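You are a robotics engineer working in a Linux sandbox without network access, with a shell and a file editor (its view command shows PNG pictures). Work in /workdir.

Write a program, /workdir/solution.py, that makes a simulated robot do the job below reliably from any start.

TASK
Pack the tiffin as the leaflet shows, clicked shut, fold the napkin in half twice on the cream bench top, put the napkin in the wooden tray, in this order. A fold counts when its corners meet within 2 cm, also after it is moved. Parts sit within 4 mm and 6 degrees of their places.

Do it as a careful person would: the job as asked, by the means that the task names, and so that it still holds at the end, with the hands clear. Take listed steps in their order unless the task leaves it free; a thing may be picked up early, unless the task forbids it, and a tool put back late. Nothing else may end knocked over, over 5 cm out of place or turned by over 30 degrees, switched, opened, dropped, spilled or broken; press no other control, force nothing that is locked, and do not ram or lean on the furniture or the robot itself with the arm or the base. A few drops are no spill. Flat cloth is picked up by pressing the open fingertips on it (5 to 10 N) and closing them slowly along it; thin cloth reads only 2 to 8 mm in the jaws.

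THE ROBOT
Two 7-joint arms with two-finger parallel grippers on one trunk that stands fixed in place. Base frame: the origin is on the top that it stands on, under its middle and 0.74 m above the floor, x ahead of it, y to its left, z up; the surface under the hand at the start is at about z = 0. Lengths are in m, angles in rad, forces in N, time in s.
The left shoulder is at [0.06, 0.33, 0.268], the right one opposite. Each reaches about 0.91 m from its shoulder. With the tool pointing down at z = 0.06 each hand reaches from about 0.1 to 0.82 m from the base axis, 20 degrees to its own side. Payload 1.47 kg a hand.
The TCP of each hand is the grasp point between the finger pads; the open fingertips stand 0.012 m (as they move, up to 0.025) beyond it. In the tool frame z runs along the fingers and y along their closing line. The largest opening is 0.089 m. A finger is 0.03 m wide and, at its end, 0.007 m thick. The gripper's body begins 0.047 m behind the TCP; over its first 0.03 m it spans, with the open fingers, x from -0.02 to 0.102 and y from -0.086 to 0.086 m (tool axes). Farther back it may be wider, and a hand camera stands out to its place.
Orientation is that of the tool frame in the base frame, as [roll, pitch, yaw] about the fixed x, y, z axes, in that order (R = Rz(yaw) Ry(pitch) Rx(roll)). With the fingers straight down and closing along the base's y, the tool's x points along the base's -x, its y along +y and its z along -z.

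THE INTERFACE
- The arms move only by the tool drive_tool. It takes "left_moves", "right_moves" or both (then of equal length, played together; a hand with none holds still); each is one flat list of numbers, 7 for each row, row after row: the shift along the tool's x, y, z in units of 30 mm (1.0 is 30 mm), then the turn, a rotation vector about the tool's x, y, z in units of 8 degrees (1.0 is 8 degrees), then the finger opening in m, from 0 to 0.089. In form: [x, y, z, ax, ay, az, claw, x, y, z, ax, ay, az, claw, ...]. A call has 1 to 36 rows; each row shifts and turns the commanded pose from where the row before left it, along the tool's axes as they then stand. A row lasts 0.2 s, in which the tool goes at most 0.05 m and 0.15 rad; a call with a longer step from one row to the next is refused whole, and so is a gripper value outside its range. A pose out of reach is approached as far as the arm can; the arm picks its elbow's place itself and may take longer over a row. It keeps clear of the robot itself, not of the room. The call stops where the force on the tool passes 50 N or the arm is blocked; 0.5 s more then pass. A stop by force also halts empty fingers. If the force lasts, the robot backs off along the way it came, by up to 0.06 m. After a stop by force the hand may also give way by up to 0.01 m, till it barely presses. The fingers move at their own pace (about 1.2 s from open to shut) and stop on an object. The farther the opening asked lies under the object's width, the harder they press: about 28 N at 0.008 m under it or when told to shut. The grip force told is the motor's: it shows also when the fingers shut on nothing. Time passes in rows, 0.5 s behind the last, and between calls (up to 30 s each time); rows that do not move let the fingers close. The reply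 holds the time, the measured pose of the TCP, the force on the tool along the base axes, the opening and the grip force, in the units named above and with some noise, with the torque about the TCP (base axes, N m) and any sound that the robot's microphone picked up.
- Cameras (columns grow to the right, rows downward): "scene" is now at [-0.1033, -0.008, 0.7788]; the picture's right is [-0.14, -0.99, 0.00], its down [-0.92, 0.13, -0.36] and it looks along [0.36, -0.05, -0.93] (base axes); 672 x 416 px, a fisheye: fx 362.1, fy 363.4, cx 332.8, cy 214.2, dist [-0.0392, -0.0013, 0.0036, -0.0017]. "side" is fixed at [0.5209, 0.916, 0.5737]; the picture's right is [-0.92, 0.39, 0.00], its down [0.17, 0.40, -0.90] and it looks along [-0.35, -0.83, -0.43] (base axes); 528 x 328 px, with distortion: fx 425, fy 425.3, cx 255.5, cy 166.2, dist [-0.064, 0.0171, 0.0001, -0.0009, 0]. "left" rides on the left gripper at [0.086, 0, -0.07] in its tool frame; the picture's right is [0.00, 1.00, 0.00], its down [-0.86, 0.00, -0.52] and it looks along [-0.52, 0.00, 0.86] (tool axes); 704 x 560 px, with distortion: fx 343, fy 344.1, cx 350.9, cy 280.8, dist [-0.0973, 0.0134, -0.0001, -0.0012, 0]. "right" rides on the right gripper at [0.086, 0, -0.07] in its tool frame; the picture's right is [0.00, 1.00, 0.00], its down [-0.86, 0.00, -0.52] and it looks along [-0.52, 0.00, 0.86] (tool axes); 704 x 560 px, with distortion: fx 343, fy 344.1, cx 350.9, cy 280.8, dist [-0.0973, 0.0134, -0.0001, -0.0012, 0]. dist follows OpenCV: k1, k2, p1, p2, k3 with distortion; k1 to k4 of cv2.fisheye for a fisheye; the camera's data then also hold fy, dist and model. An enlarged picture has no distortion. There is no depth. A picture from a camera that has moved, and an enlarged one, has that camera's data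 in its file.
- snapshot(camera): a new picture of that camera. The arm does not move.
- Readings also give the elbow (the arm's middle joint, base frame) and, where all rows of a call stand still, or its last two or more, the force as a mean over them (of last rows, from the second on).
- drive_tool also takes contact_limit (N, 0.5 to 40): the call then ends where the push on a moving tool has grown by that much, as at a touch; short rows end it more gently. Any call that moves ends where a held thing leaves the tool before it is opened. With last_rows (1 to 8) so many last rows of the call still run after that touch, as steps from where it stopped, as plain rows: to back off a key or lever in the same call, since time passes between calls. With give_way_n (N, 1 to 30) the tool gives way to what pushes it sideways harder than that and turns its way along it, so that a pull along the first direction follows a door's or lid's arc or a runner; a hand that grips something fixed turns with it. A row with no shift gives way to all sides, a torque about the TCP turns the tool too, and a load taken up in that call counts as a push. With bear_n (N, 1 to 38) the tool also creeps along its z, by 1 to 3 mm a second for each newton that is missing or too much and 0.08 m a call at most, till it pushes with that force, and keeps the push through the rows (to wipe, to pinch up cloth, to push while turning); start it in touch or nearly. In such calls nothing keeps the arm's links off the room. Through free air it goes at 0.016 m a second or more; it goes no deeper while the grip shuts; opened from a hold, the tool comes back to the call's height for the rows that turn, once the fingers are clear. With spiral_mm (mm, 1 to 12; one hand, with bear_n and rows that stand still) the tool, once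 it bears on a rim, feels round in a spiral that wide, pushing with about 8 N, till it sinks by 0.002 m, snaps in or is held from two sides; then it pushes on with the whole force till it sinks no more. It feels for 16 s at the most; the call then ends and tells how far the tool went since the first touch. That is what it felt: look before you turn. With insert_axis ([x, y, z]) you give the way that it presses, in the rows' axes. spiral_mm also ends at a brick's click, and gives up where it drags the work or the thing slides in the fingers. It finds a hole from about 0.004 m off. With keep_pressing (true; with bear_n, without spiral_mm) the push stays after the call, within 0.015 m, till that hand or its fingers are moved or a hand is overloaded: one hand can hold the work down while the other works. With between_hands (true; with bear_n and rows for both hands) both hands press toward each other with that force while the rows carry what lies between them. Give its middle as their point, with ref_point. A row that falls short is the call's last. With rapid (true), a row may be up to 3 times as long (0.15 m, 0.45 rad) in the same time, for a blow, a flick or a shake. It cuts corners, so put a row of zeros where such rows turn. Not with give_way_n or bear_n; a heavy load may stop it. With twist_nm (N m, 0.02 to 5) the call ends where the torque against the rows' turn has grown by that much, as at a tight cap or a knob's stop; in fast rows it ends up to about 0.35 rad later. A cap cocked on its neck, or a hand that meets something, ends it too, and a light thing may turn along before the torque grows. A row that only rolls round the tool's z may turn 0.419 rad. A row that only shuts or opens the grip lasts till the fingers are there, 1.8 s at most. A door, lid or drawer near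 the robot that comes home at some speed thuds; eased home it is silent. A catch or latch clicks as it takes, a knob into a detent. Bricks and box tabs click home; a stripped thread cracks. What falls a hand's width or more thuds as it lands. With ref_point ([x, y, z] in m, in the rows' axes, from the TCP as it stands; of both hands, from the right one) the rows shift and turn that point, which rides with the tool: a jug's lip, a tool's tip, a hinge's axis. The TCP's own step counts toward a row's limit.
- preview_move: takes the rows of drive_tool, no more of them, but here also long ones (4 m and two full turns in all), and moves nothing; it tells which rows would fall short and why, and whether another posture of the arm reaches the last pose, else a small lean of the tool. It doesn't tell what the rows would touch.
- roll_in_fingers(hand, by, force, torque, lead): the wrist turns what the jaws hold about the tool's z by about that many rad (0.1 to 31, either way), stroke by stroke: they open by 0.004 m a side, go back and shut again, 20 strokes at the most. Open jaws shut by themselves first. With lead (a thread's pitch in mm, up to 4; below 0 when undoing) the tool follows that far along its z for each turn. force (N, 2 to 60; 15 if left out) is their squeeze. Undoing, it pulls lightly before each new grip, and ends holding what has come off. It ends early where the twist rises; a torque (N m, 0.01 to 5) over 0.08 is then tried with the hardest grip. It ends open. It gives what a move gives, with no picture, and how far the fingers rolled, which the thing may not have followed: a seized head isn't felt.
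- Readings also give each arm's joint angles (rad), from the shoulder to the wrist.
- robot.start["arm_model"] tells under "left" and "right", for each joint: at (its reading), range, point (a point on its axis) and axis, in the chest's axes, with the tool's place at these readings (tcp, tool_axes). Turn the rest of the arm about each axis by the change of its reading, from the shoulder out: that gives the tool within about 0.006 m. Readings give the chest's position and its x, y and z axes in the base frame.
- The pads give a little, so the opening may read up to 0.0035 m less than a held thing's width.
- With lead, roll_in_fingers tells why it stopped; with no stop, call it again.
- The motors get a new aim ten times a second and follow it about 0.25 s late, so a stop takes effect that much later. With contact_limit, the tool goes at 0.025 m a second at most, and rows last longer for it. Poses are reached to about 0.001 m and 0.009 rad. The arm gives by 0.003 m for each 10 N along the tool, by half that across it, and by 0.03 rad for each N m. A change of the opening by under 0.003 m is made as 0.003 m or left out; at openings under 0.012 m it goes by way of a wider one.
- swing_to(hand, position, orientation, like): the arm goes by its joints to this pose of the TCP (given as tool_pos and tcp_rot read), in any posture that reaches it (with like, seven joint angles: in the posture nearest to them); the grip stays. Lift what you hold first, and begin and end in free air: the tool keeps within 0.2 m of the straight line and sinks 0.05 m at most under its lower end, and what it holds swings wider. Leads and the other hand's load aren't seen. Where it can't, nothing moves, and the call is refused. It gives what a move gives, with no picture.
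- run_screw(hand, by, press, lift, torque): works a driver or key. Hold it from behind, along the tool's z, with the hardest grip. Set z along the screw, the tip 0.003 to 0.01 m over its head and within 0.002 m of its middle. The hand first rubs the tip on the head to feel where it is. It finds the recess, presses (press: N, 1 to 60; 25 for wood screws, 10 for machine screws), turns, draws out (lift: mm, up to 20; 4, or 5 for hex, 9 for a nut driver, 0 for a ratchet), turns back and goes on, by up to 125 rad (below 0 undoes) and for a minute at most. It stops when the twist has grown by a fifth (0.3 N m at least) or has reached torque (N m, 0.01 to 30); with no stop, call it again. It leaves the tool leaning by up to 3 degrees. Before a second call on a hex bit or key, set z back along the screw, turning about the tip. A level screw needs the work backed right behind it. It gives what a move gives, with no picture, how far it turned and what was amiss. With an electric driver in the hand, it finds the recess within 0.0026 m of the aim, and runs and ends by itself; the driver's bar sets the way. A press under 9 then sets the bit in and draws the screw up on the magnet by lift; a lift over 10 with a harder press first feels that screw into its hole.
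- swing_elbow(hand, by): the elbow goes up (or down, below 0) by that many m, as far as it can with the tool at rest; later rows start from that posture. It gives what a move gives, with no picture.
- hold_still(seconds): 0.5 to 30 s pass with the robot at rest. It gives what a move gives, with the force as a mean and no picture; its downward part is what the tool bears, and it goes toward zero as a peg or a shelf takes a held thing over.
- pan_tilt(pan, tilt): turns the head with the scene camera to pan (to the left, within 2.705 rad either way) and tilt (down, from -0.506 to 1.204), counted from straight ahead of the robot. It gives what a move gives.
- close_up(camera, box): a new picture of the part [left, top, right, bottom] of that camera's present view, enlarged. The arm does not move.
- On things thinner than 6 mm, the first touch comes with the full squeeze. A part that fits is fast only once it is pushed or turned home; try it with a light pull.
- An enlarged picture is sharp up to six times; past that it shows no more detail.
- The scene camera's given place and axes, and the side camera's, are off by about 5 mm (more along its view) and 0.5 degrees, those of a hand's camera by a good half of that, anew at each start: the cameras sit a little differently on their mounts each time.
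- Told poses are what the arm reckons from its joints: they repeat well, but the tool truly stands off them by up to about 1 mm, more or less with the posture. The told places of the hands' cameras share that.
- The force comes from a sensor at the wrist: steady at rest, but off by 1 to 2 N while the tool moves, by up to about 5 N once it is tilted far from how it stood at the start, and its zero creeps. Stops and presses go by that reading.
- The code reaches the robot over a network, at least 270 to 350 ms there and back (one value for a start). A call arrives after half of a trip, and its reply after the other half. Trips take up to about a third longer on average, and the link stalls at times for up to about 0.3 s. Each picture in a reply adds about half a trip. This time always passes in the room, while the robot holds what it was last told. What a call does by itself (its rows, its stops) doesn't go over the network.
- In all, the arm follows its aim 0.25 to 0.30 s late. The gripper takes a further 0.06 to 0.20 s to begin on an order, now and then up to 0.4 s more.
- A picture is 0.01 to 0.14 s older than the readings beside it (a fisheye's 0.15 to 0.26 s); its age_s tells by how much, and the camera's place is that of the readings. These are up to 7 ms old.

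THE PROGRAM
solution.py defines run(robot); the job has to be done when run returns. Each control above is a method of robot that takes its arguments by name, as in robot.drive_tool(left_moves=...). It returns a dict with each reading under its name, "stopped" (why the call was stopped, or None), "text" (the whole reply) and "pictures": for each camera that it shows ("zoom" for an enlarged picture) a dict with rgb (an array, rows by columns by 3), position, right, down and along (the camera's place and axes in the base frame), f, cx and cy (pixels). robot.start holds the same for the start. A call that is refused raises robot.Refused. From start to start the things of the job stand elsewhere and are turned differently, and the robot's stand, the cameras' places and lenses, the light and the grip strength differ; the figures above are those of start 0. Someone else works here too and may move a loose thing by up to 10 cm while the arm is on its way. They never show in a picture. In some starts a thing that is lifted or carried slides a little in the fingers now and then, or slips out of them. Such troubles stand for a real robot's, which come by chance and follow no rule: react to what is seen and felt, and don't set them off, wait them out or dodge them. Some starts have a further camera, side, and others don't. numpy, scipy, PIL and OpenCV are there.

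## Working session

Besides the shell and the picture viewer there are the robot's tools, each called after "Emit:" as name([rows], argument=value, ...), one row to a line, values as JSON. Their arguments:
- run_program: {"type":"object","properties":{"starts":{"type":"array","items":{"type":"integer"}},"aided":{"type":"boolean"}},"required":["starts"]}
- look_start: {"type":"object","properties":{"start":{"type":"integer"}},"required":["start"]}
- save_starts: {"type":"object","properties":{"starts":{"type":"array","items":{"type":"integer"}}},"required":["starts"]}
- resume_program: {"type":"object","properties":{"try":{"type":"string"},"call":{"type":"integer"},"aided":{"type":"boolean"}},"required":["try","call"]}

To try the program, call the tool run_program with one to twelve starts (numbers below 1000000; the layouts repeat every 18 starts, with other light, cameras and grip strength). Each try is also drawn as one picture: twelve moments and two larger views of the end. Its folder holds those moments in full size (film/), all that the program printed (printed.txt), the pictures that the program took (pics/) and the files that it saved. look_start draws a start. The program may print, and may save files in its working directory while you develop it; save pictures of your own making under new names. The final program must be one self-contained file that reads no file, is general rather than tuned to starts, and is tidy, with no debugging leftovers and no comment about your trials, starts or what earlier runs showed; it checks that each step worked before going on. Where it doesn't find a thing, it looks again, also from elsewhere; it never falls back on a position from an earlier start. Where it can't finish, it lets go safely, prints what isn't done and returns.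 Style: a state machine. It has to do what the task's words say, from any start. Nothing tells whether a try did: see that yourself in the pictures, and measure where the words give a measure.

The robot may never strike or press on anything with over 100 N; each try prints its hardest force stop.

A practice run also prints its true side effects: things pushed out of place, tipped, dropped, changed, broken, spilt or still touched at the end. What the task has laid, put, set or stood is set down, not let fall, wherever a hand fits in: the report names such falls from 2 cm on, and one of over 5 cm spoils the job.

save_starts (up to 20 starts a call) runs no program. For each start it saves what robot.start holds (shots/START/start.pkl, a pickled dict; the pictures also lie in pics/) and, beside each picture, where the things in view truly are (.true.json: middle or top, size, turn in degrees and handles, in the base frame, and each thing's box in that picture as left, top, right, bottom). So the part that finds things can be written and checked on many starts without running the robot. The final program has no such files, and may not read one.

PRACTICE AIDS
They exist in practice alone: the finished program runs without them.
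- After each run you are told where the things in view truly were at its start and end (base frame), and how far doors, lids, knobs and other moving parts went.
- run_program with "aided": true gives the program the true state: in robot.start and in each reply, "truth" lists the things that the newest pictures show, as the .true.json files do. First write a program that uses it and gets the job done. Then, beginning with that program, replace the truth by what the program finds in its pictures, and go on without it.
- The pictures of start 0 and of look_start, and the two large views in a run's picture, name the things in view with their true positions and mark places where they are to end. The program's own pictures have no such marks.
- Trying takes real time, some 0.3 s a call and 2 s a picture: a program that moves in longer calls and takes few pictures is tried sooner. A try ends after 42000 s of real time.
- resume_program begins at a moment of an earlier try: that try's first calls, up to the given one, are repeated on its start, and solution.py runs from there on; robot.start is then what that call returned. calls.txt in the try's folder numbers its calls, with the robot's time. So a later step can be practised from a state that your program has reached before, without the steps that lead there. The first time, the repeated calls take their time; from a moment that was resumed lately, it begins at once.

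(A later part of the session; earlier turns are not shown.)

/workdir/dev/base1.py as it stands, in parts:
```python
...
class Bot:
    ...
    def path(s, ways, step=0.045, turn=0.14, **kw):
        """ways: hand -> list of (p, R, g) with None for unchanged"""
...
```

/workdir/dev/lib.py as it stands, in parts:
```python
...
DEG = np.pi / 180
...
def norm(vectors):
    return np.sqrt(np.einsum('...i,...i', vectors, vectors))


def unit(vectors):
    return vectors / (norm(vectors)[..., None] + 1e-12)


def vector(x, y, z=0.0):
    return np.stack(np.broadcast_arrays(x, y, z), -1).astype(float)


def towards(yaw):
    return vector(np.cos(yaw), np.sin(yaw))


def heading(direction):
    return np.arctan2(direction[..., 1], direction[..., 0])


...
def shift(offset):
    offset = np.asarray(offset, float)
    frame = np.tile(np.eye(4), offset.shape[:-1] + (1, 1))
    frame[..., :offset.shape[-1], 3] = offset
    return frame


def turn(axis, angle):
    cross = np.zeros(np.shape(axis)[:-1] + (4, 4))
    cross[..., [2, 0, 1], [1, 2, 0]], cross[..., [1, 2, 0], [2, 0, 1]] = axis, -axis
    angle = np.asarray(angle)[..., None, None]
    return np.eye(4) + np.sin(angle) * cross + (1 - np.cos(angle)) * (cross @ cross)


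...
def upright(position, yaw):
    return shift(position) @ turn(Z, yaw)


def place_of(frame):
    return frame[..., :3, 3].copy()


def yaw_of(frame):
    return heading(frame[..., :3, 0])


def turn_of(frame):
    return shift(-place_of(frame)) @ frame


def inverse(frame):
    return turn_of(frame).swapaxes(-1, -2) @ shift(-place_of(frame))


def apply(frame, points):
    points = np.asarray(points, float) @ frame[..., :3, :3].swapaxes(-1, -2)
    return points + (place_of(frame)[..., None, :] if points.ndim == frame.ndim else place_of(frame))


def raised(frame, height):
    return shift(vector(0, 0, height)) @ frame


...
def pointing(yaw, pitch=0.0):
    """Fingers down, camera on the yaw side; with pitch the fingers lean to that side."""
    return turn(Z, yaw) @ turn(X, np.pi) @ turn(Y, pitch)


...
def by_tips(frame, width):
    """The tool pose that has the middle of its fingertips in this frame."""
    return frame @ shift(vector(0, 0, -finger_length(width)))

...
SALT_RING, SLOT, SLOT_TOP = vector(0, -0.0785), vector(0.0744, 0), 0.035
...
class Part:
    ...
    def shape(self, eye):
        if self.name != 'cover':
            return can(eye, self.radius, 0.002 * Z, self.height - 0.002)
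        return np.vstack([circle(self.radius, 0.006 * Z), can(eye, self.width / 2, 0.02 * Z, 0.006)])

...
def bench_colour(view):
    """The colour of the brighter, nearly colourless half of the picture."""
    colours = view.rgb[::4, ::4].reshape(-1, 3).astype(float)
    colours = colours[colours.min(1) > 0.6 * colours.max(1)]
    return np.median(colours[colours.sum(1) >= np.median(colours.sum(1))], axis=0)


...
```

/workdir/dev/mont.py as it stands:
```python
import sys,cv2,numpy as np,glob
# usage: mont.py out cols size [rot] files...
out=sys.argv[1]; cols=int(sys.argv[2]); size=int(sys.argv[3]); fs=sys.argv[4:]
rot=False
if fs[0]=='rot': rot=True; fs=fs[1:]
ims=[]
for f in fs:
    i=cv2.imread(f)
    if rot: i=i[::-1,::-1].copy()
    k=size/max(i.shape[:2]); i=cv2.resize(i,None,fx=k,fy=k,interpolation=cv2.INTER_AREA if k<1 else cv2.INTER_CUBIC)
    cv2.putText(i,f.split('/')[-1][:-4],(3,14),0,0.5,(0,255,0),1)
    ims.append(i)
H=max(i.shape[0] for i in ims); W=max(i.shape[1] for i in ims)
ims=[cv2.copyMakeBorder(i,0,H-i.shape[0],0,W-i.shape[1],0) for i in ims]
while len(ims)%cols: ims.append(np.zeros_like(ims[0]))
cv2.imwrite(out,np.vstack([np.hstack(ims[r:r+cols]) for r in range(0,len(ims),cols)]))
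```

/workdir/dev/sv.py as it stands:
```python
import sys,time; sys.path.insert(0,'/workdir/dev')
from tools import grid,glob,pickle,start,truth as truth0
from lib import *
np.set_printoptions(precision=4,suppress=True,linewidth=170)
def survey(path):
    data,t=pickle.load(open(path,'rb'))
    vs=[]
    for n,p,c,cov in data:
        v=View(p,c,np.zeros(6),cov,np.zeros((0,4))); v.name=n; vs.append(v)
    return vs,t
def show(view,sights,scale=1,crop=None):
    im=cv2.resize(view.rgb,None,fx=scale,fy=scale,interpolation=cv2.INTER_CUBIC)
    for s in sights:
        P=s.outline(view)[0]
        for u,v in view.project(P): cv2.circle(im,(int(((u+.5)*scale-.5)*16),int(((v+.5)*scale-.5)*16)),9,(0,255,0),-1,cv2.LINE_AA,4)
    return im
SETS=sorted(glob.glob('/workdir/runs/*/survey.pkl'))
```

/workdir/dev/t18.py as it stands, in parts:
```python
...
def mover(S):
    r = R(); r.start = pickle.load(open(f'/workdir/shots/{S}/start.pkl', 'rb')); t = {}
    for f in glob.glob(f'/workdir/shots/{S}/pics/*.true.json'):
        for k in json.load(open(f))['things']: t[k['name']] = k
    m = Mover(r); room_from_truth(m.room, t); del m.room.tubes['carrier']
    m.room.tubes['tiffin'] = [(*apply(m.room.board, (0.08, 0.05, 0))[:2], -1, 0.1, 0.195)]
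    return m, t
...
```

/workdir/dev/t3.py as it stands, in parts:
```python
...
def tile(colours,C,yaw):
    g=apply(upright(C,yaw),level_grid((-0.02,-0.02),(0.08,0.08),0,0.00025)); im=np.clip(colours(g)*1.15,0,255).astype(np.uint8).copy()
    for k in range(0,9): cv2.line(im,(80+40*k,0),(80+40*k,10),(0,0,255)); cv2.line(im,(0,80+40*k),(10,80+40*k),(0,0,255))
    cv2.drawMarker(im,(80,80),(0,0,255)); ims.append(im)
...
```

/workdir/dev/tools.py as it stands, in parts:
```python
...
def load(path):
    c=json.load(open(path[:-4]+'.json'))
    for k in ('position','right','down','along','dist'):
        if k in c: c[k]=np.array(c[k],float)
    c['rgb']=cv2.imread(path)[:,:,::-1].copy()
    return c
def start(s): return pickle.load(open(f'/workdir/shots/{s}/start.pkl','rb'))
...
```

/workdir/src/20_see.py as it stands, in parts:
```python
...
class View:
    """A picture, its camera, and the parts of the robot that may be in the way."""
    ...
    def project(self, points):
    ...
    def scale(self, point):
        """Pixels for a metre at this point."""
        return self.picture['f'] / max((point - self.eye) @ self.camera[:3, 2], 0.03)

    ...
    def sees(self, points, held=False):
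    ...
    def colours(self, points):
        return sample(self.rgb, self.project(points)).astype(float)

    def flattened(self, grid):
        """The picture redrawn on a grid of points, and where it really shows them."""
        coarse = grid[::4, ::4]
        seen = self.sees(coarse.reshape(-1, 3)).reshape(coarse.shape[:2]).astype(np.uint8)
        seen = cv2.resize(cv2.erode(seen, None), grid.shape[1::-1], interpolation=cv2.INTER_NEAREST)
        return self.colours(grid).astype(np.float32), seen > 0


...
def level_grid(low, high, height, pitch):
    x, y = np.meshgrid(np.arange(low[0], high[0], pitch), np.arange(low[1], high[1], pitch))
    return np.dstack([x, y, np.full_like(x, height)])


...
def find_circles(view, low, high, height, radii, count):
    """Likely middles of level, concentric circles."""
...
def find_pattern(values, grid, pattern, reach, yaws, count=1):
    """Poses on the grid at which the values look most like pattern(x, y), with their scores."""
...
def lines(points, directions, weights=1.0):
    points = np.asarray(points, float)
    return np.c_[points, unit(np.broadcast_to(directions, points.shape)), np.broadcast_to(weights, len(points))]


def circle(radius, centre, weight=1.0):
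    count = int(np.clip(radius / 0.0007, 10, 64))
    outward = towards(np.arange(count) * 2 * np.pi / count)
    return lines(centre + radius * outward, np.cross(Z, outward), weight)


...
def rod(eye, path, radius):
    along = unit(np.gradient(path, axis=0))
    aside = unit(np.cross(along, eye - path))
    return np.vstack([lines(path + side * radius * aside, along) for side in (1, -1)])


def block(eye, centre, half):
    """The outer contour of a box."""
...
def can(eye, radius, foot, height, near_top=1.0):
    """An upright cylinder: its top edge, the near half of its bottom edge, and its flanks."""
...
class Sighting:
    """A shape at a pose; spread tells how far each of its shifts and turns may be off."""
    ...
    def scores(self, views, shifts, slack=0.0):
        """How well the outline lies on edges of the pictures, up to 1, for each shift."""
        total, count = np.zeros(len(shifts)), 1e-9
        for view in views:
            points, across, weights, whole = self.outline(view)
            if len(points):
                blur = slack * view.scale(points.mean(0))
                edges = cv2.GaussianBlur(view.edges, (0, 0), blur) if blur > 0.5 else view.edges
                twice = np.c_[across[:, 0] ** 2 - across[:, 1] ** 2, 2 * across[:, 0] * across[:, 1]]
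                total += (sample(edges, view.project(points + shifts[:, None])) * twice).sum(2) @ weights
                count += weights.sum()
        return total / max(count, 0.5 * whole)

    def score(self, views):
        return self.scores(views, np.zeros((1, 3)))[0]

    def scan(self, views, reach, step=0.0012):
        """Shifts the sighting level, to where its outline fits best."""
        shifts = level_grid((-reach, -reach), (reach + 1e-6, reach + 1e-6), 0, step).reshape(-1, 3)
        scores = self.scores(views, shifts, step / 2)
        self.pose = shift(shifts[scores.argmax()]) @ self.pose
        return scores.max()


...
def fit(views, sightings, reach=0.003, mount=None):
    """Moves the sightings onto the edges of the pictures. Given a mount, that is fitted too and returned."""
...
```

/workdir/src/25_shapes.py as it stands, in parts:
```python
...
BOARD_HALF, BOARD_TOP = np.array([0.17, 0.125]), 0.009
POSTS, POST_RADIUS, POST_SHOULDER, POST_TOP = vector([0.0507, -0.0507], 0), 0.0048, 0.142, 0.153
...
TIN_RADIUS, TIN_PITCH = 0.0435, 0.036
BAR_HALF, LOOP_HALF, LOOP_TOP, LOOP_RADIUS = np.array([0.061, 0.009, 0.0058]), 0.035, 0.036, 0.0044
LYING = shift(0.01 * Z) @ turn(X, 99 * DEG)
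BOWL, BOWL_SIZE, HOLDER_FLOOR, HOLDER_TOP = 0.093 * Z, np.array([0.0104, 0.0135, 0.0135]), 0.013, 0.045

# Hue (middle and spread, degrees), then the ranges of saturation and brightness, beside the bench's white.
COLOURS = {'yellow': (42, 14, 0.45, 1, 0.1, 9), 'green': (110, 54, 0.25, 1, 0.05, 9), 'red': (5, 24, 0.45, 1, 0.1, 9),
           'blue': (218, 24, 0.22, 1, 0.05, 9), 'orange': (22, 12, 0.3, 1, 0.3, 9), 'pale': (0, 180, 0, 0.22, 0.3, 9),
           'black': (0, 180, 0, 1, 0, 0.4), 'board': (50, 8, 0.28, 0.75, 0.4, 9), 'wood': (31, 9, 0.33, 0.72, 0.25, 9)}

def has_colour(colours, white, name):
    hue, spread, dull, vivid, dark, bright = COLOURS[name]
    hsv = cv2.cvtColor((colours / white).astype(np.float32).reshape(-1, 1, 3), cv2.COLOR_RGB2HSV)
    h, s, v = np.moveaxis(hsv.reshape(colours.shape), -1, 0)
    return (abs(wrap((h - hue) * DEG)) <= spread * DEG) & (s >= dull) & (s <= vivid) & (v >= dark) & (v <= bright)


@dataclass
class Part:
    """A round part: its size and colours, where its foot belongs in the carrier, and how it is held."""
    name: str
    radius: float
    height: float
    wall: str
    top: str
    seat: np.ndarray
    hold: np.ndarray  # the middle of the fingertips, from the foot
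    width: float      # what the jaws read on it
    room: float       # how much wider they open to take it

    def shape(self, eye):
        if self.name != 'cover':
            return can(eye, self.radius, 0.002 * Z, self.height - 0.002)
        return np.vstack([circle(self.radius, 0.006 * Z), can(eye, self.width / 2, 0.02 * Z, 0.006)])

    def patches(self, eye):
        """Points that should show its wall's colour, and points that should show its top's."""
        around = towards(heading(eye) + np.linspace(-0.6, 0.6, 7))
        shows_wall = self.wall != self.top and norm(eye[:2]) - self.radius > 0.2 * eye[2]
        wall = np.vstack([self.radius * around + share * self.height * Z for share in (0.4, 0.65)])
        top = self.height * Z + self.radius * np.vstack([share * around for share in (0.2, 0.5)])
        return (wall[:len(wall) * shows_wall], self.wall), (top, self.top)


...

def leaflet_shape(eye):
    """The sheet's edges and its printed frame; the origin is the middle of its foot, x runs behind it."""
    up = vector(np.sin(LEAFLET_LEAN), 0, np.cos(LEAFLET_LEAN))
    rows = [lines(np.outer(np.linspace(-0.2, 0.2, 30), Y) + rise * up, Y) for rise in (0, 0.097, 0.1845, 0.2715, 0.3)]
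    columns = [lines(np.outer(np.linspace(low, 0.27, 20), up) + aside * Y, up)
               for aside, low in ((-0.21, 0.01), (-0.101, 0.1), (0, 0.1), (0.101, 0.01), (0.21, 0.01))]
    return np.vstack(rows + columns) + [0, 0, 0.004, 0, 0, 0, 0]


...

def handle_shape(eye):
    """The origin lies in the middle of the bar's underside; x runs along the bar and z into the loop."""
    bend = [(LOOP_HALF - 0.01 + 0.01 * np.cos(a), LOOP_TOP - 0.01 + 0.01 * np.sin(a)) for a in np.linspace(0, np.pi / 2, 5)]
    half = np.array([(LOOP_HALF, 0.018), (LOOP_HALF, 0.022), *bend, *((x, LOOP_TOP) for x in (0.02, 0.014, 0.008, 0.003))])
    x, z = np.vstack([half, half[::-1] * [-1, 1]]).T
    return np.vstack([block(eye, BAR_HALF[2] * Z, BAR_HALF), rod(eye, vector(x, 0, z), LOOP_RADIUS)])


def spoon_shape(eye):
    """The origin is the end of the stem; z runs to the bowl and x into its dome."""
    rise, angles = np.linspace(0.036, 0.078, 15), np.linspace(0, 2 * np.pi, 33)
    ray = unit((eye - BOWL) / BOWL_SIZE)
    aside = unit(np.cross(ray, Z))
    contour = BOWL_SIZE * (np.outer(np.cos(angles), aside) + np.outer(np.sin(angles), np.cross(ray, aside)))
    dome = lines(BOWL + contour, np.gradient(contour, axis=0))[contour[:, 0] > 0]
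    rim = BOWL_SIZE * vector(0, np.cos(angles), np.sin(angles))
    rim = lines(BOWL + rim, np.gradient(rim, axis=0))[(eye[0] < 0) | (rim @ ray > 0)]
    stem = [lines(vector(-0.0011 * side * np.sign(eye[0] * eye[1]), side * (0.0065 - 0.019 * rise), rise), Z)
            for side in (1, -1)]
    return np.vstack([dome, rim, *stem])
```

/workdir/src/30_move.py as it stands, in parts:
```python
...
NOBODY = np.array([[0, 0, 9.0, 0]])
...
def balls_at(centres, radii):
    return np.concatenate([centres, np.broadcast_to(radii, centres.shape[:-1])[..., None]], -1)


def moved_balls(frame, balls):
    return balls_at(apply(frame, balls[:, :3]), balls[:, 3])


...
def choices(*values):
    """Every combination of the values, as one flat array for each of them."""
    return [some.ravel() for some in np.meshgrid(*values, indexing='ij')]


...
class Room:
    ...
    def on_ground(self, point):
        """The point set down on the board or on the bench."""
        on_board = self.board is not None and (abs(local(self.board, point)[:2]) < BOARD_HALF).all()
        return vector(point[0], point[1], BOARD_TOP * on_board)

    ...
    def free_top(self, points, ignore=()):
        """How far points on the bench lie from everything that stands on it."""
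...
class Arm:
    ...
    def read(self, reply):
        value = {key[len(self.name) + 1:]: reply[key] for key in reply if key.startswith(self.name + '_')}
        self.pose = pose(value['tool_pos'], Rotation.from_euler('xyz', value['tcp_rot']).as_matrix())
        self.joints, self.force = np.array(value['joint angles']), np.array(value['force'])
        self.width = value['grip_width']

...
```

```bash
cd /workdir && python3 dev/mont.py v/a.png 2 700 runs/013_start0/pics/{025_left,035_left}.png runs/016_start1/pics/{005_left,007_left}.png; ls v | tr '\n' ' '; grep -n "def run" -A60 runs/015_start0/solution.py | head -90
```

```text
a.png b.png c.png scenes0.png scenes1.png scenes2.png 141:def run(robot):
142-    b = Bot(robot); h = 'left'; b.verbose = False
143-    O = np.array([0.3465, -0.0784, 0]); yaw = -46.7*D; C = rz(yaw)
144-    b.move('right', [0.33, -0.5, 0.3])
145-    def say(t): print(t, '%.0f' % b.last['time_s'], b.pose(h)[0], b.last[h+'_force'], b.last[h+'_grip_width'], b.last[h+'_grasp_force'], (b.last['stopped'] or '')[:60], [l for l in b.last['text'].split('\n') if 'heard' in l])
146-    for P, y, lean, d, half in (([0.209, 0.27, 0.07], 0, 55, 0.25, 100), ([0.209, 0.27, 0.07], -80, 55, 0.25, 100), ([0.209, 0.27, 0.07], 85, 50, 0.25, 100), ([0.113, 0.155, 0.01], -20, 30, 0.3, 100), ([0.113, 0.155, 0.01], -90, 40, 0.3, 100)):
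147-        p, R = view(P, y*D, d, lean*D); p[2] = max(p[2], 0.18)
148-        try: b.swing(h, p, R)
149-        except robot.Refused as e: print(e); continue
150-        c = b.snap(h); b.zoom(h, c, P, half)
151-    b.swing(h, [0.22, -0.1, 0.2], down(0))
152-    for w in (0.089, 0.08, 0.07, 0.055, 0.04, 0.02, 0.0):
153-        b.move(h, [0.22, -0.1, 0.035], g=w); b.still({h: [w]})
154-        b.move(h, [0.22, -0.1, 0.005], step=0.002, contact_limit=2); say('touch')
155-    off = np.array([0.0012, -0.0003, 0])
156-    def tip(P, R, zt=0.025): return np.array(P) - zt*R[:, 2]
157-    def job(name, R, dP, w, w1, R2, Q, w2, high=0.225, press=None):
158-        for k in range(3):
159-            b.path({h: [((*b.cmd[h][0][:2], 0.22), None, w), ((0.35, 0.2, 0.25), R, w)]})
160-            for j in range(2):
161-                b.snap(h)
162-                if name not in b.truth: b.snap('scene')
163-                P = np.array([*b.truth[name]['centre'][:2], b.truth[name]['foot_top_z'][1]]) + off
164-                b.move(h, tip(P + dP, R) + (0.13, 0.03)[j]*Z)
165-            b.move(h, tip(P + dP, R), step=0.01, contact_limit=6)
166-            b.still({h: [w1]*3}); say(name)
167-            if b.last[h+'_grasp_force'] < 3: continue
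168-            q = tip(Q, R2)
169-            b.path({h: [((*b.cmd[h][0][:2], high), None, None), ((*q[:2], high), R2, None)]})
170-            if b.last['stopped']: say('LOST'); continue
171-            e = b.cmd[h][0] - b.pose(h)[0]
172-            b.move(h, q + 0.014*Z + e*[1, 1, 0], step=0.02); b.snap(h)
173-            b.move(h, b.cmd[h][0] - 0.024*Z, step=0.002, contact_limit=5); say(' touch')
174-            if press:
175-                for f in (8, 8, 8):
176-                    b.move(h, b.cmd[h][0] - 0.01*Z, step=0.001, contact_limit=f); say(' press')
177-            b.still({h: [w2]*2})
178-            b.move(h, (*b.cmd[h][0][:2], high), step=0.03)
179-            b.snap(h); t = b.truth.get(name); print('  ->', t and ((np.array(t['centre']) - O)@C, t['tilt'], t['foot_top_z']), b.truth['tiffin carrier']['centre'])
180-            return
181-    R = down(yaw); d = -C[:, 1]*0.0405
182-    for k, n in enumerate(('yellow tin', 'green tin', 'red tin')):
183-        job(n, R, d - 0.015*Z, 0.022, 0, R, O + d + Z*(0.045 + 0.037*k - 0.015), 0.016)
184-    Rt = down(0, -10*D); R2 = down(yaw - 90*D, -10*D); S = O - 0.0785*C[:, 1]
185-    job('salt pot', Rt, -0.016*Z, 0.052, 0.026, R2, S + Z*0.024, 0.046, 0.2)
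186-    job('pickle pot', down(0), -0.015*Z, 0.052, 0.026, R, O + 0.09*Z, 0.044)
187-    job('salt lid', Rt, -0.0095*Z, 0.058, 0.033, R2, S + Z*0.036, 0.05, 0.2, 1)
188-    job('pickle lid', down(0), -0.0105*Z, 0.058, 0.033, R, O + 0.1*Z, 0.048, 0.225, 1)
189-    job('steel cover', R, -0.012*Z, 0.04, 0, R, O + 0.128*Z, 0.035)
190-    c = b.snap('side'); b.zoom('side', c, O + 0.08*Z, 50)
```

View /workdir/v/a.png

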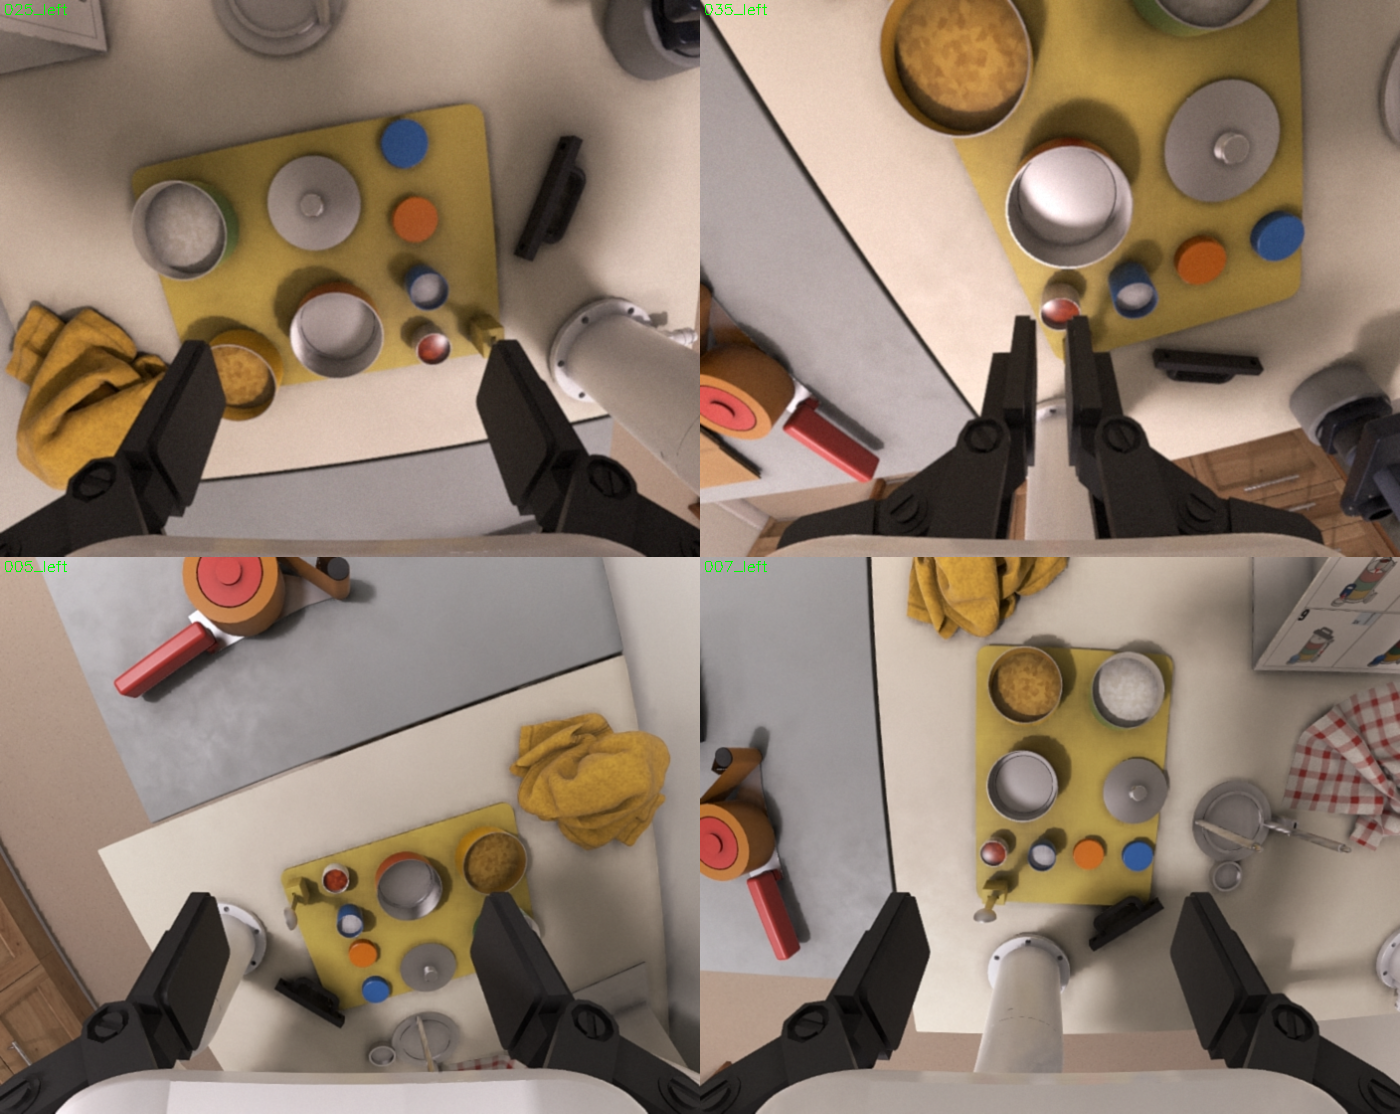

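```bash
cd /workdir && cat dev/tools.py | head -40; cat > /tmp/c.py <<'E'
import sys; sys.path.insert(0,'/workdir/dev')
from sv import *
import json
ims=[]
for S in range(18):
    st=pickle.load(open(f'/workdir/shots/{S}/start.pkl','rb')); t=truth0(S)
    k=t['tiffin carrier']; C=upright([*k['centre'][:2],0],k['yaw']*DEG)@shift([-0.011,0.022,0])
    best=None
    for cam in ('scene',):
        v=View(st['pictures'][cam],np.eye(4),np.zeros(6),NOBODY,np.zeros((0,4)))
        g=level_grid(place_of(C)-0.13,place_of(C)+0.13,0.004,0.0012)
        im=v.colours(g).astype(np.uint8)[:,:,::-1].transpose(1,0,2)[::-1,::-1].copy()
    for p,r in ((SALT_RING,0.023),(0*X,0.045),(SLOT,0.008)):
        q=(apply(C,p)-place_of(C))/0.0012; n=im.shape[0]/2
        cv2.circle(im,(int(n-q[1]),int(n-q[0])),int(r/0.0012),(0,255,0),1)
    cv2.putText(im,str(S),(3,14),0,0.5,(0,255,0),1); ims.append(im[:216,:216])
cv2.imwrite('/workdir/v/a.png',np.vstack([np.hstack(ims[i:i+6]) for i in (0,6,12)]))
E
python3 /tmp/c.py
```

```text
import pickle, json, glob, cv2, numpy as np, sys, os
sys.path.insert(0,'/workdir/dev')
from base1 import project
def load(path):
    c=json.load(open(path[:-4]+'.json'))
    for k in ('position','right','down','along','dist'):
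        if k in c: c[k]=np.array(c[k],float)
    c['rgb']=cv2.imread(path)[:,:,::-1].copy()
    return c
def start(s): return pickle.load(open(f'/workdir/shots/{s}/start.pkl','rb'))
def truth(s):
    th={}
    for f in glob.glob(f'/workdir/shots/{s}/pics/*.true.json'):
        for t in json.load(open(f))['things']: th[t['name']]=t
    return th
def top(c, x0,x1,y0,y1,z=0,res=0.001):
    X,Y=np.meshgrid(np.arange(x1,x0,-res),np.arange(y1,y0,-res),indexing='ij')
    uv=project(c,np.stack([X,Y,X*0+z],-1)).astype(np.float32)
    return cv2.remap(c['rgb'],uv[...,0],uv[...,1],cv2.INTER_LINEAR)
def grid(ims,cols,out='/workdir/v/a.png'):
    H=max(i.shape[0] for i in ims); W=max(i.shape[1] for i in ims)
    ims=[cv2.copyMakeBorder(i,0,H-i.shape[0],0,W-i.shape[1],0) for i in ims]
    while len(ims)%cols: ims.append(np.zeros_like(ims[0]))
    cv2.imwrite(out,np.vstack([np.hstack(ims[r:r+cols]) for r in range(0,len(ims),cols)])[:,:,::-1])
```

View /workdir/v/a.png

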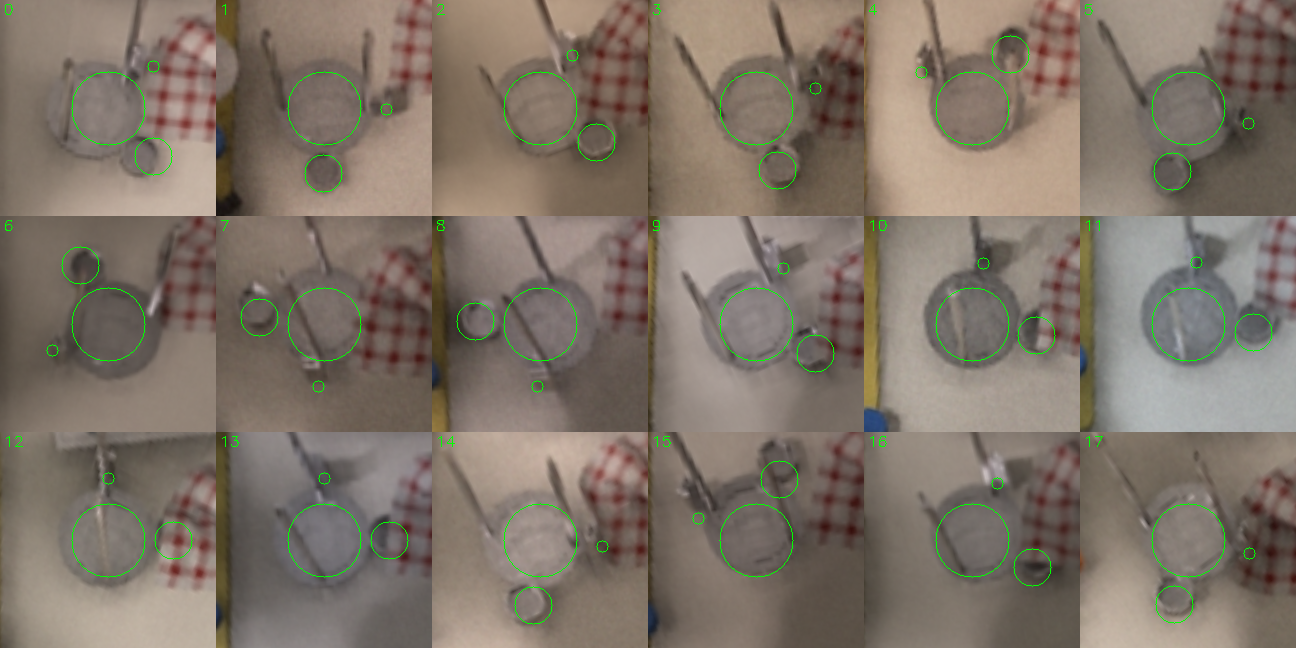

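```bash
cd /workdir; cat > /tmp/c.py <<'E'
import sys; sys.path.insert(0,'/workdir/dev')
from sv import *
exec(open('/workdir/dev/x_common.py').read())
rows=[]
for path in SETS:
    vs,t=survey(path); ims=[]
    for n,z in (('pickle pot',0.025),('tiffin spoon',0.07)):
        for v in vs[1:4]:
            P=np.array([*t[n]['centre'][:2],z]); u=v.project(P); h=int((0.035 if z<0.05 else 0.07)*v.scale(P))
            M=np.array([[80/h,0,80-u[0]*80/h],[0,80/h,80-u[1]*80/h]]); ims.append(cv2.warpAffine(v.rgb,M,(160,160),flags=cv2.INTER_CUBIC))
    rows.append(np.hstack(ims))
    v=vs[2]; w=bench_colour(vs[1]); out=[]
    for n,z in (('pickle pot',0.026),('pickle lid',0.022)):
        P=np.array([*t[n]['centre'][:2],z])+0.005*towards(np.arange(12)*0.52)
        out.append(np.median(cv2.cvtColor((v.colours(P)/w).astype(np.float32)[None],cv2.COLOR_RGB2HSV)[0],0).round(2))
    print(path[-18:-11],out,t['tiffin spoon']['yaw'])
cv2.imwrite('/workdir/v/a.png',np.vstack(rows)[:,:,::-1])
E
python3 /tmp/c.py
```

```text
_start1 [array([7.67, 0.37, 0.83], dtype=float32), array([28.09,  0.79,  1.05], dtype=float32)] -92.0
start12 [array([338.21,   0.25,   0.96], dtype=float32), array([26.48,  0.79,  1.17], dtype=float32)] -90.0
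start17 [array([304.21,   0.24,   0.83], dtype=float32), array([23.19,  0.63,  0.99], dtype=float32)] -90.0
_start2 [array([329.89,   0.32,   0.88], dtype=float32), array([19.04,  0.34,  1.23], dtype=float32)] -90.0
start24 [array([11.49,  0.66,  0.78], dtype=float32), array([28.72,  0.83,  1.12], dtype=float32)] -90.0
_start5 [array([10.02,  0.34,  0.82], dtype=float32), array([20.6 ,  0.34,  1.15], dtype=float32)] -94.0
```

View /workdir/v/a.png

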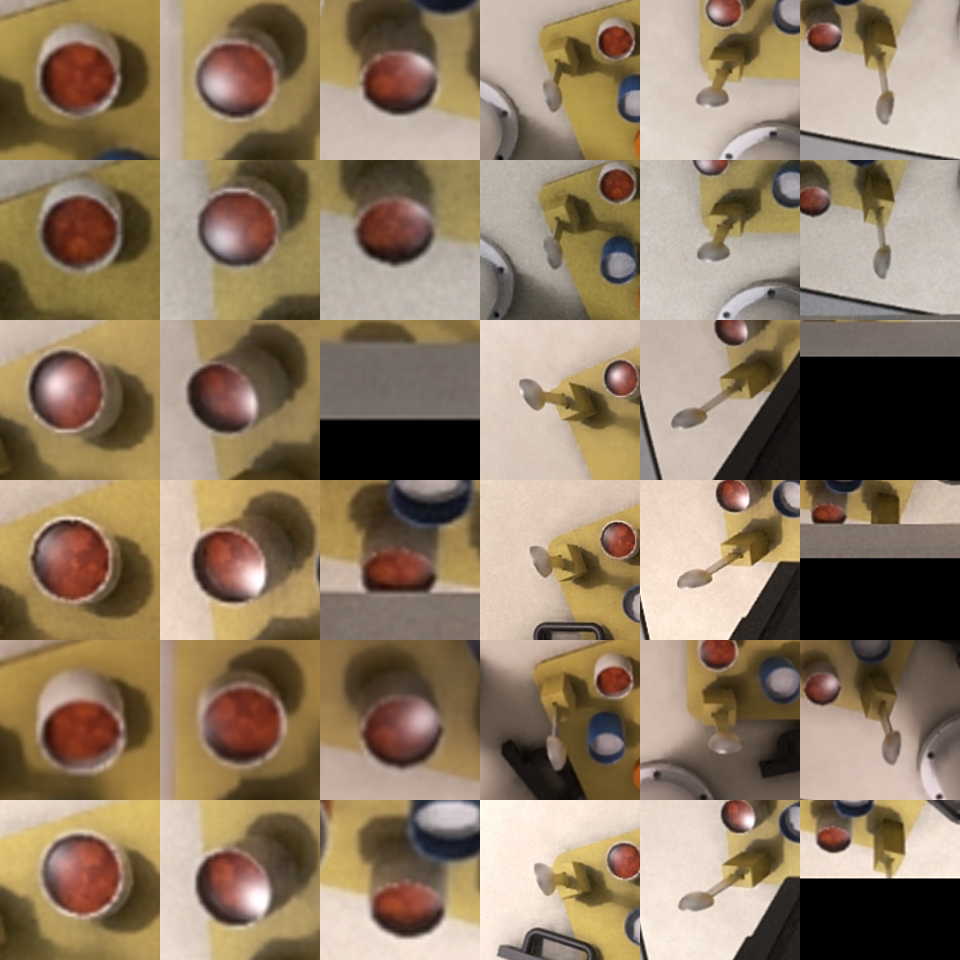

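```bash
cd /workdir && python3 - <<'E'
import re
s=open('src/25_shapes.py').read()
a=s.index('@dataclass\nclass Part'); b=s.index('def leaflet_shape')
s=s[:a]+s[b:]
a=s.index('def handle_shape')
s=s[:a].rstrip()+'\n'
s=s.replace("'red': (5, 24, 0.45, 1, 0.1, 9)","'red': (3, 22, 0.3, 1, 0.1, 9)")
open('src/25_shapes.py','w').write(s)
E
cat > src/40_find.py <<'E'


# ---------------------------------------------------------- finding things

BENCH = vector(0.02, -0.75), vector(0.7, 0.75)
ROUND = np.arange(-180, 180, 15) * DEG


def best_fit(views, guesses, reach, merit=lambda sighting: 0.0, step=0.0012, keep=4):
    """Slides each guess to where it fits, refines the likeliest, and gives the best with its merit."""
    merits = np.array([guess.scan(views, reach, step) + merit(guess) for guess in guesses])
    likely = [guesses[i] for i in np.argsort(-merits)[:keep]]
    for guess in likely:
        fit(views, [guess], 2.5 * step)
    return max(((guess, guess.score(views) + merit(guess)) for guess in likely), key=lambda found: found[1],
               default=(None, 0.0))


def colour_map(view, name, low, high, height, pitch):
    """A grid, and on it 1 where the picture has this colour, 0 where not and 0.4 where it shows nothing."""
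    grid = level_grid(low, high, height, pitch)
    image, seen = view.flattened(grid)
    return np.where(seen, has_colour(image, view.white, name), 0.4), grid


def colour_share(views, frame, patches):
    """The share of a thing's patches, given in its own frame for each eye, that shows the right colour."""
    shares = []
    for view in views:
        for points, colour in patches(apply(inverse(frame), view.eye)):
            points = apply(frame, points)
            hits = has_colour(view.colours(points), view.white, colour)[view.sees(points)]
            shares += [min(1.0, 1.4 * hits.mean())] if len(hits) else []
    return np.mean(shares or 0.0)


def distinct(points):
    return [point for i, point in enumerate(points) if all(norm(point - other) > 0.008 for other in points[:i])]


def find_slab(views, shape, colour, half, height):
    """The board or the tray: a rectangle of one colour."""
    def pattern(x, y):
        beyond = np.maximum(abs(x) - half[0], abs(y) - half[1])
        return np.where(beyond < 0, 1.0, -1.0) * (abs(beyond) < 0.03)

    face = [(level_grid(-np.array(half), half, height, 0.01).reshape(-1, 3), colour)]
    guesses = [Sighting(shape, raised(frame, -height)) for view in views
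               for _, frame in find_pattern(*colour_map(view, colour, *BENCH, height, 0.005), pattern, 0.26,
                                            np.arange(-90, 90, 4) * DEG)]
    return best_fit(views, guesses, 0.012, lambda guess: colour_share(views, guess.pose, lambda eye: face) - 1, 0.003)


def find_leaflet(views):
    guesses = []
    for view, yaw in product(views, np.arange(-24, 25, 4) * DEG):
        guesses.append(Sighting(leaflet_shape, upright((0.5, 0), yaw)))
        shifts = level_grid((-0.14, -0.4), (0.14, 0.4), 0, 0.006).reshape(-1, 3)
        guesses[-1].pose = shift(shifts[guesses[-1].scores([view], shifts, 0.003).argmax()]) @ guesses[-1].pose
    return best_fit(views, guesses, 0.009, step=0.003)


def find_carrier(views, room, stack, low, high):
    shape = partial(carrier_shape, stack=stack)
    rings = (stack, [TIN_RADIUS]) if stack else (0.006, [0.058, 0.045, 0.0405])
    middles = distinct([middle for view in views for middle in find_circles(view, low, high, *rings, 25)
                        if room.free_top(middle, ['carrier', 'board'][:1 + bool(stack)]) > 0.02])
    guesses = [Sighting(shape, upright(room.on_ground(middle), yaw), STANDING)
               for middle, yaw in product(middles[:12], np.arange(0, 360, 10) * DEG)]
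    return best_fit(views, guesses, 0.006, step=0.002)
E
cat > src/42_things.py <<'E'


# ------------------------------------------------------ the tiffin's parts
# Each has its outline, patches of colour and balls in its own frame, and knows where to guess it in pictures.

def by_flanks(tips, yaws, pitches, width):
    """Grasps with the fingertips at this point, and their merits."""
    yaw, pitch = choices(yaws, pitches)
    return by_tips(shift(tips) @ pointing(yaw, pitch), width), -0.02 * abs(pitch - pitches[0])


@dataclass
class Part:
    """A round part: its size and colours, where its foot belongs in the carrier, and how it is held."""
    name: str
    radius: float
    height: float
    wall: str
    top: str
    seat: np.ndarray
    hold: np.ndarray    # the middle of the fingertips, from the foot
    width: float        # what the jaws read on it
    press: float = 8    # the force that seats it
    base: str = None    # the part that it closes
    spread = STANDING
    loose = (0.003, 0.003, 0.001, 0.03, 0.03, 1e-5)
    slack, level, symmetry = 0.018, True, ROUND

    @property
    def balls(self):
        size = min(self.height / 2, 0.008)
        around = (self.radius - size) * towards(np.linspace(0, 2 * np.pi, int(3 * self.radius / size)))
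        layers = [around + z * Z for z in np.linspace(size, self.height - size, int(self.height / size / 1.5))]
        core = min(self.height / 2, self.radius)
        return np.vstack([balls_at(np.vstack(layers), size), [0, 0, core, core]])

    def tubes(self, frame):
        x, y, z = place_of(frame)
        return [(x, y, self.radius - 0.002 if self.radius == TIN_RADIUS else -1, self.radius, z + self.height)]

    def shape(self, eye):
        if self.name != 'cover':
            return can(eye, self.radius, 0.002 * Z, self.height - 0.002)
        return np.vstack([circle(self.radius, 0.006 * Z), can(eye, self.width / 2, 0.02 * Z, 0.006)])

    def patches(self, eye):
        around = towards(heading(eye) + np.linspace(-0.6, 0.6, 7))
        wall = np.vstack([self.radius * around + share * self.height * Z for share in (0.4, 0.65)])
        top = self.height * Z + self.radius * np.vstack([share * around for share in (-0.2, 0.2, 0.6)])
        shows_wall = self.wall and norm(eye[:2]) - self.radius > 0.2 * eye[2]
        return [(top, self.top), (wall, self.wall)][:1 + bool(shows_wall)]

    def guesses(self, views, room, low, high):
        rim = BOARD_TOP / 2 + (0.006 if self.name == 'cover' else self.height)
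        middles = distinct([middle for view in views for middle in find_circles(view, low, high, rim, [self.radius], 7)])
        return [shift(room.on_ground(middle)) for middle in middles]

    def grasps(self):
        if self.hold[1]:
            grasps, merits = by_flanks(self.hold, (0, np.pi), (0,), self.width)
        else:
            grasps, merits = by_flanks(self.hold, (0,), np.array([0, -10, 10]) * DEG, self.width)
        return (turn(Z, ROUND)[:, None] @ grasps).reshape(-1, 4, 4), np.tile(merits, len(ROUND))


class Handle:
    """The origin lies in the middle of the bar's underside; x runs along the bar and z into the loop."""
    name, seat, width, press, base = 'handle', POST_SHOULDER * Z, 2 * LOOP_RADIUS, 32, None
    spread, loose = (0.005, 0.005, 0.002, 0.06, 0.06, 0.05), (0.003, 0.003, 0.003, 0.08, 0.05, 0.05)
    slack, level, symmetry = 0.022, True, np.array([0, np.pi])
    bend = towards(np.linspace(0, np.pi / 2, 5))[:, :2] * 0.01 + (LOOP_HALF - 0.01, LOOP_TOP - 0.01)
    half = np.vstack([(LOOP_HALF, 0.018), (LOOP_HALF, 0.022), bend, np.c_[[0.02, 0.014, 0.008, 0.003], [LOOP_TOP] * 4]])
    loop = np.insert(np.vstack([half, half[::-1] * [-1, 1]]), 1, 0, axis=1)
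    balls = np.vstack([balls_at(vector(np.linspace(-0.053, 0.053, 12), 0, BAR_HALF[2]), 0.009),
                       balls_at(loop, LOOP_RADIUS)])

    def tubes(self, frame):
        return [(x, y, -1, radius, z + radius) for x, y, z, radius in moved_balls(frame, self.balls[::2])]

    def shape(self, eye):
        return np.vstack([block(eye, BAR_HALF[2] * Z, BAR_HALF), rod(eye, self.loop, LOOP_RADIUS)])

    def patches(self, eye):
        return [(self.balls[:12, :3], 'black'), (self.loop, 'black')]

    def guesses(self, views, room, low, high):
        """Lying or standing, also with one end on the board."""
        def pattern(x, y):
            beyond = np.maximum(abs(x) - BAR_HALF[0], abs(y) - 0.007)
            return np.where(beyond < 0, 1.0, -1.0) * ((beyond < 0) | (beyond > 0.012))

        for view in views:
            for _, bar in find_pattern(*colour_map(view, 'black', low, high, 0.014, 0.002), pattern, 0.085,
                                       np.arange(0, 180, 5) * DEG, 2):
                for frame, posture, aside in product((bar, bar @ turn(Z, np.pi)), (LYING, np.eye(4)), (0, 0.01)):
                    ends = np.array([room.on_ground(apply(frame, (end * BAR_HALF[0], aside, 0))) for end in (-1, 1)])
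                    slope = turn(Y, (ends[0, 2] - ends[1, 2]) / (2 * BAR_HALF[0]))
                    yield upright(ends.mean(0), yaw_of(frame)) @ slope @ posture

    def grasps(self):
        return by_flanks(0.013 * Z, (0, np.pi), (0,), self.width)


class Spoon:
    """The origin is the end of the stem; z runs to the bowl and x into its dome."""
    name, seat, width, press, base = 'spoon', SLOT + 0.004 * Z, 0.002, 4, None
    spread, loose = (0.005, 0.005, 0.001, 0.02, 0.02, 0.2), (0.001, 0.003, 0.003, 0.05, 0.005, 0.01)
    slack, level, symmetry = 0.016, False, np.array([np.pi])
    balls = np.vstack([balls_at(np.outer(np.arange(0.006, 0.08, 0.01), Z), 0.006), [0, 0, BOWL[2], 0.0135]])

    def tubes(self, frame):
        return [(*place_of(frame)[:2], -1, 0.015, HOLDER_TOP), (*apply(frame, BOWL)[:2], -1, 0.014, 0.12)]

    def shape(self, eye):
        rise, angles = np.linspace(0.036, 0.078, 15), np.linspace(0, 2 * np.pi, 33)
        ray = unit((eye - BOWL) / BOWL_SIZE)
        aside = unit(np.cross(ray, Z))
        contour = BOWL_SIZE * (np.outer(np.cos(angles), aside) + np.outer(np.sin(angles), np.cross(ray, aside)))
        dome = lines(BOWL + contour, np.gradient(contour, axis=0))[contour[:, 0] > 0]
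        rim = BOWL_SIZE * vector(0, np.cos(angles), np.sin(angles))
        rim = lines(BOWL + rim, np.gradient(rim, axis=0))[(eye[0] < 0) | (rim @ ray > 0)]
        stem = [lines(vector(-0.0011 * side * np.sign(eye[0] * eye[1]), side * (0.0065 - 0.019 * rise), rise), Z)
                for side in (1, -1)]
        return np.vstack([dome, rim, *stem])

    def patches(self, eye):
        return [(BOWL + 0.004 * np.array([X, X + Y, X - Y, X + Z, X - Z]), 'steel')]

    def guesses(self, views, room, low, high):
        """Upright in the holder on the board."""
        shifts = apply(turn_of(room.board), level_grid(-BOARD_HALF, BOARD_HALF, 0, 0.002).reshape(-1, 3))
        for yaw in np.arange(4) * np.pi / 2:
            probe = Sighting(self.shape, room.board @ upright(HOLDER_FLOOR * Z, yaw))
            for best in distinct(shifts[np.argsort(-probe.scores(views, shifts, 0.001))[:60]]):
                yield shift(best) @ probe.pose

    def grasps(self):
        yaw, pitch = choices((np.pi / 2, -np.pi / 2), np.array([55, 45, 65, 75]) * DEG)
        return (by_tips(shift(0.06 * Z) @ pointing(yaw, pitch) @ shift(0.009 * Z), self.width),
                -0.01 * abs(pitch - 55 * DEG))


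def tin(colour, top, level):
    return Part(colour + ' tin', TIN_RADIUS, 0.04, colour, top, (0.005 + level * TIN_PITCH) * Z,
                vector(0, 0.0405, 0.025), 0.006)


HANDLE, SPOON = Handle(), Spoon()
PARTS = [tin('yellow', 'yellow', 0), tin('green', 'pale', 1), tin('red', 'pale', 2),
         Part('salt pot', 0.018, 0.036, 'blue', 'pale', SALT_RING + 0.004 * Z, 0.02 * Z, 0.036),
         Part('pickle pot', 0.018, 0.025, None, 'red', 0.081 * Z, 0.011 * Z, 0.0345),
         Part('salt lid', 0.021, 0.013, None, 'blue', SALT_RING + 0.031 * Z, 0.003 * Z, 0.0416, 30, 'salt pot'),
         Part('pickle lid', 0.021, 0.013, None, 'orange', 0.097 * Z, 0.003 * Z, 0.0416, 30, 'pickle pot'),
         Part('cover', 0.043, 0.026, None, 'pale', 0.113 * Z, 0.016 * Z, 0.0192), HANDLE, SPOON]
NAMED = {part.name: part for part in PARTS}
E
python3 - <<'E'
s=open('/workdir/src/25_shapes.py').read()
s=s.replace("'black': (0, 180, 0, 1, 0, 0.4), 'board'","'black': (0, 180, 0, 1, 0, 0.4), 'steel': (0, 180, 0, 0.4, 0.25, 9),\n           'board'")
s=s.replace("# Hue (middle","STANDING = 0.005, 0.005, 1e-5, 1e-5, 1e-5, 0.05\n\n# Hue (middle").replace("0.013, 0.045\n\nSTANDING","0.013, 0.045\nSTANDING")
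open('/workdir/src/25_shapes.py','w').write(s)
E
cat src/25_shapes.py | head -30
```

```text
# ------------------------------------------------------ the things' shapes

LEAFLET_HALF, LEAFLET_LENGTH, LEAFLET_LEAN, LEAFLET_TOP = 0.21, 0.3, 30 * DEG, 0.266
TRAY_HALF, TRAY_WALL, TRAY_TOP, TRAY_FLOOR = 0.113, 0.008, 0.022, 0.005
BOARD_HALF, BOARD_TOP = np.array([0.17, 0.125]), 0.009
POSTS, POST_RADIUS, POST_SHOULDER, POST_TOP = vector([0.0507, -0.0507], 0), 0.0048, 0.142, 0.153
SALT_RING, SLOT, SLOT_TOP = vector(0, -0.0785), vector(0.0744, 0), 0.035
TIN_RADIUS, TIN_PITCH = 0.0435, 0.036
BAR_HALF, LOOP_HALF, LOOP_TOP, LOOP_RADIUS = np.array([0.061, 0.009, 0.0058]), 0.035, 0.036, 0.0044
LYING = shift(0.01 * Z) @ turn(X, 99 * DEG)
BOWL, BOWL_SIZE, HOLDER_FLOOR, HOLDER_TOP = 0.093 * Z, np.array([0.0104, 0.0135, 0.0135]), 0.013, 0.045
STANDING = 0.005, 0.005, 1e-5, 1e-5, 1e-5, 0.05

# Hue (middle and spread, degrees), then the ranges of saturation and brightness, beside the bench's white.
COLOURS = {'yellow': (42, 14, 0.45, 1, 0.1, 9), 'green': (110, 54, 0.25, 1, 0.05, 9), 'red': (3, 22, 0.3, 1, 0.1, 9),
           'blue': (218, 24, 0.22, 1, 0.05, 9), 'orange': (22, 12, 0.3, 1, 0.3, 9), 'pale': (0, 180, 0, 0.22, 0.3, 9),
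           'black': (0, 180, 0, 1, 0, 0.4), 'steel': (0, 180, 0, 0.4, 0.25, 9),
           'board': (50, 8, 0.28, 0.75, 0.4, 9), 'wood': (31, 9, 0.33, 0.72, 0.25, 9)}


def has_colour(colours, white, name):
    hue, spread, dull, vivid, dark, bright = COLOURS[name]
    hsv = cv2.cvtColor((colours / white).astype(np.float32).reshape(-1, 1, 3), cv2.COLOR_RGB2HSV)
    h, s, v = np.moveaxis(hsv.reshape(colours.shape), -1, 0)
    return (abs(wrap((h - hue) * DEG)) <= spread * DEG) & (s >= dull) & (s <= vivid) & (v >= dark) & (v <= bright)


def leaflet_shape(eye):
```

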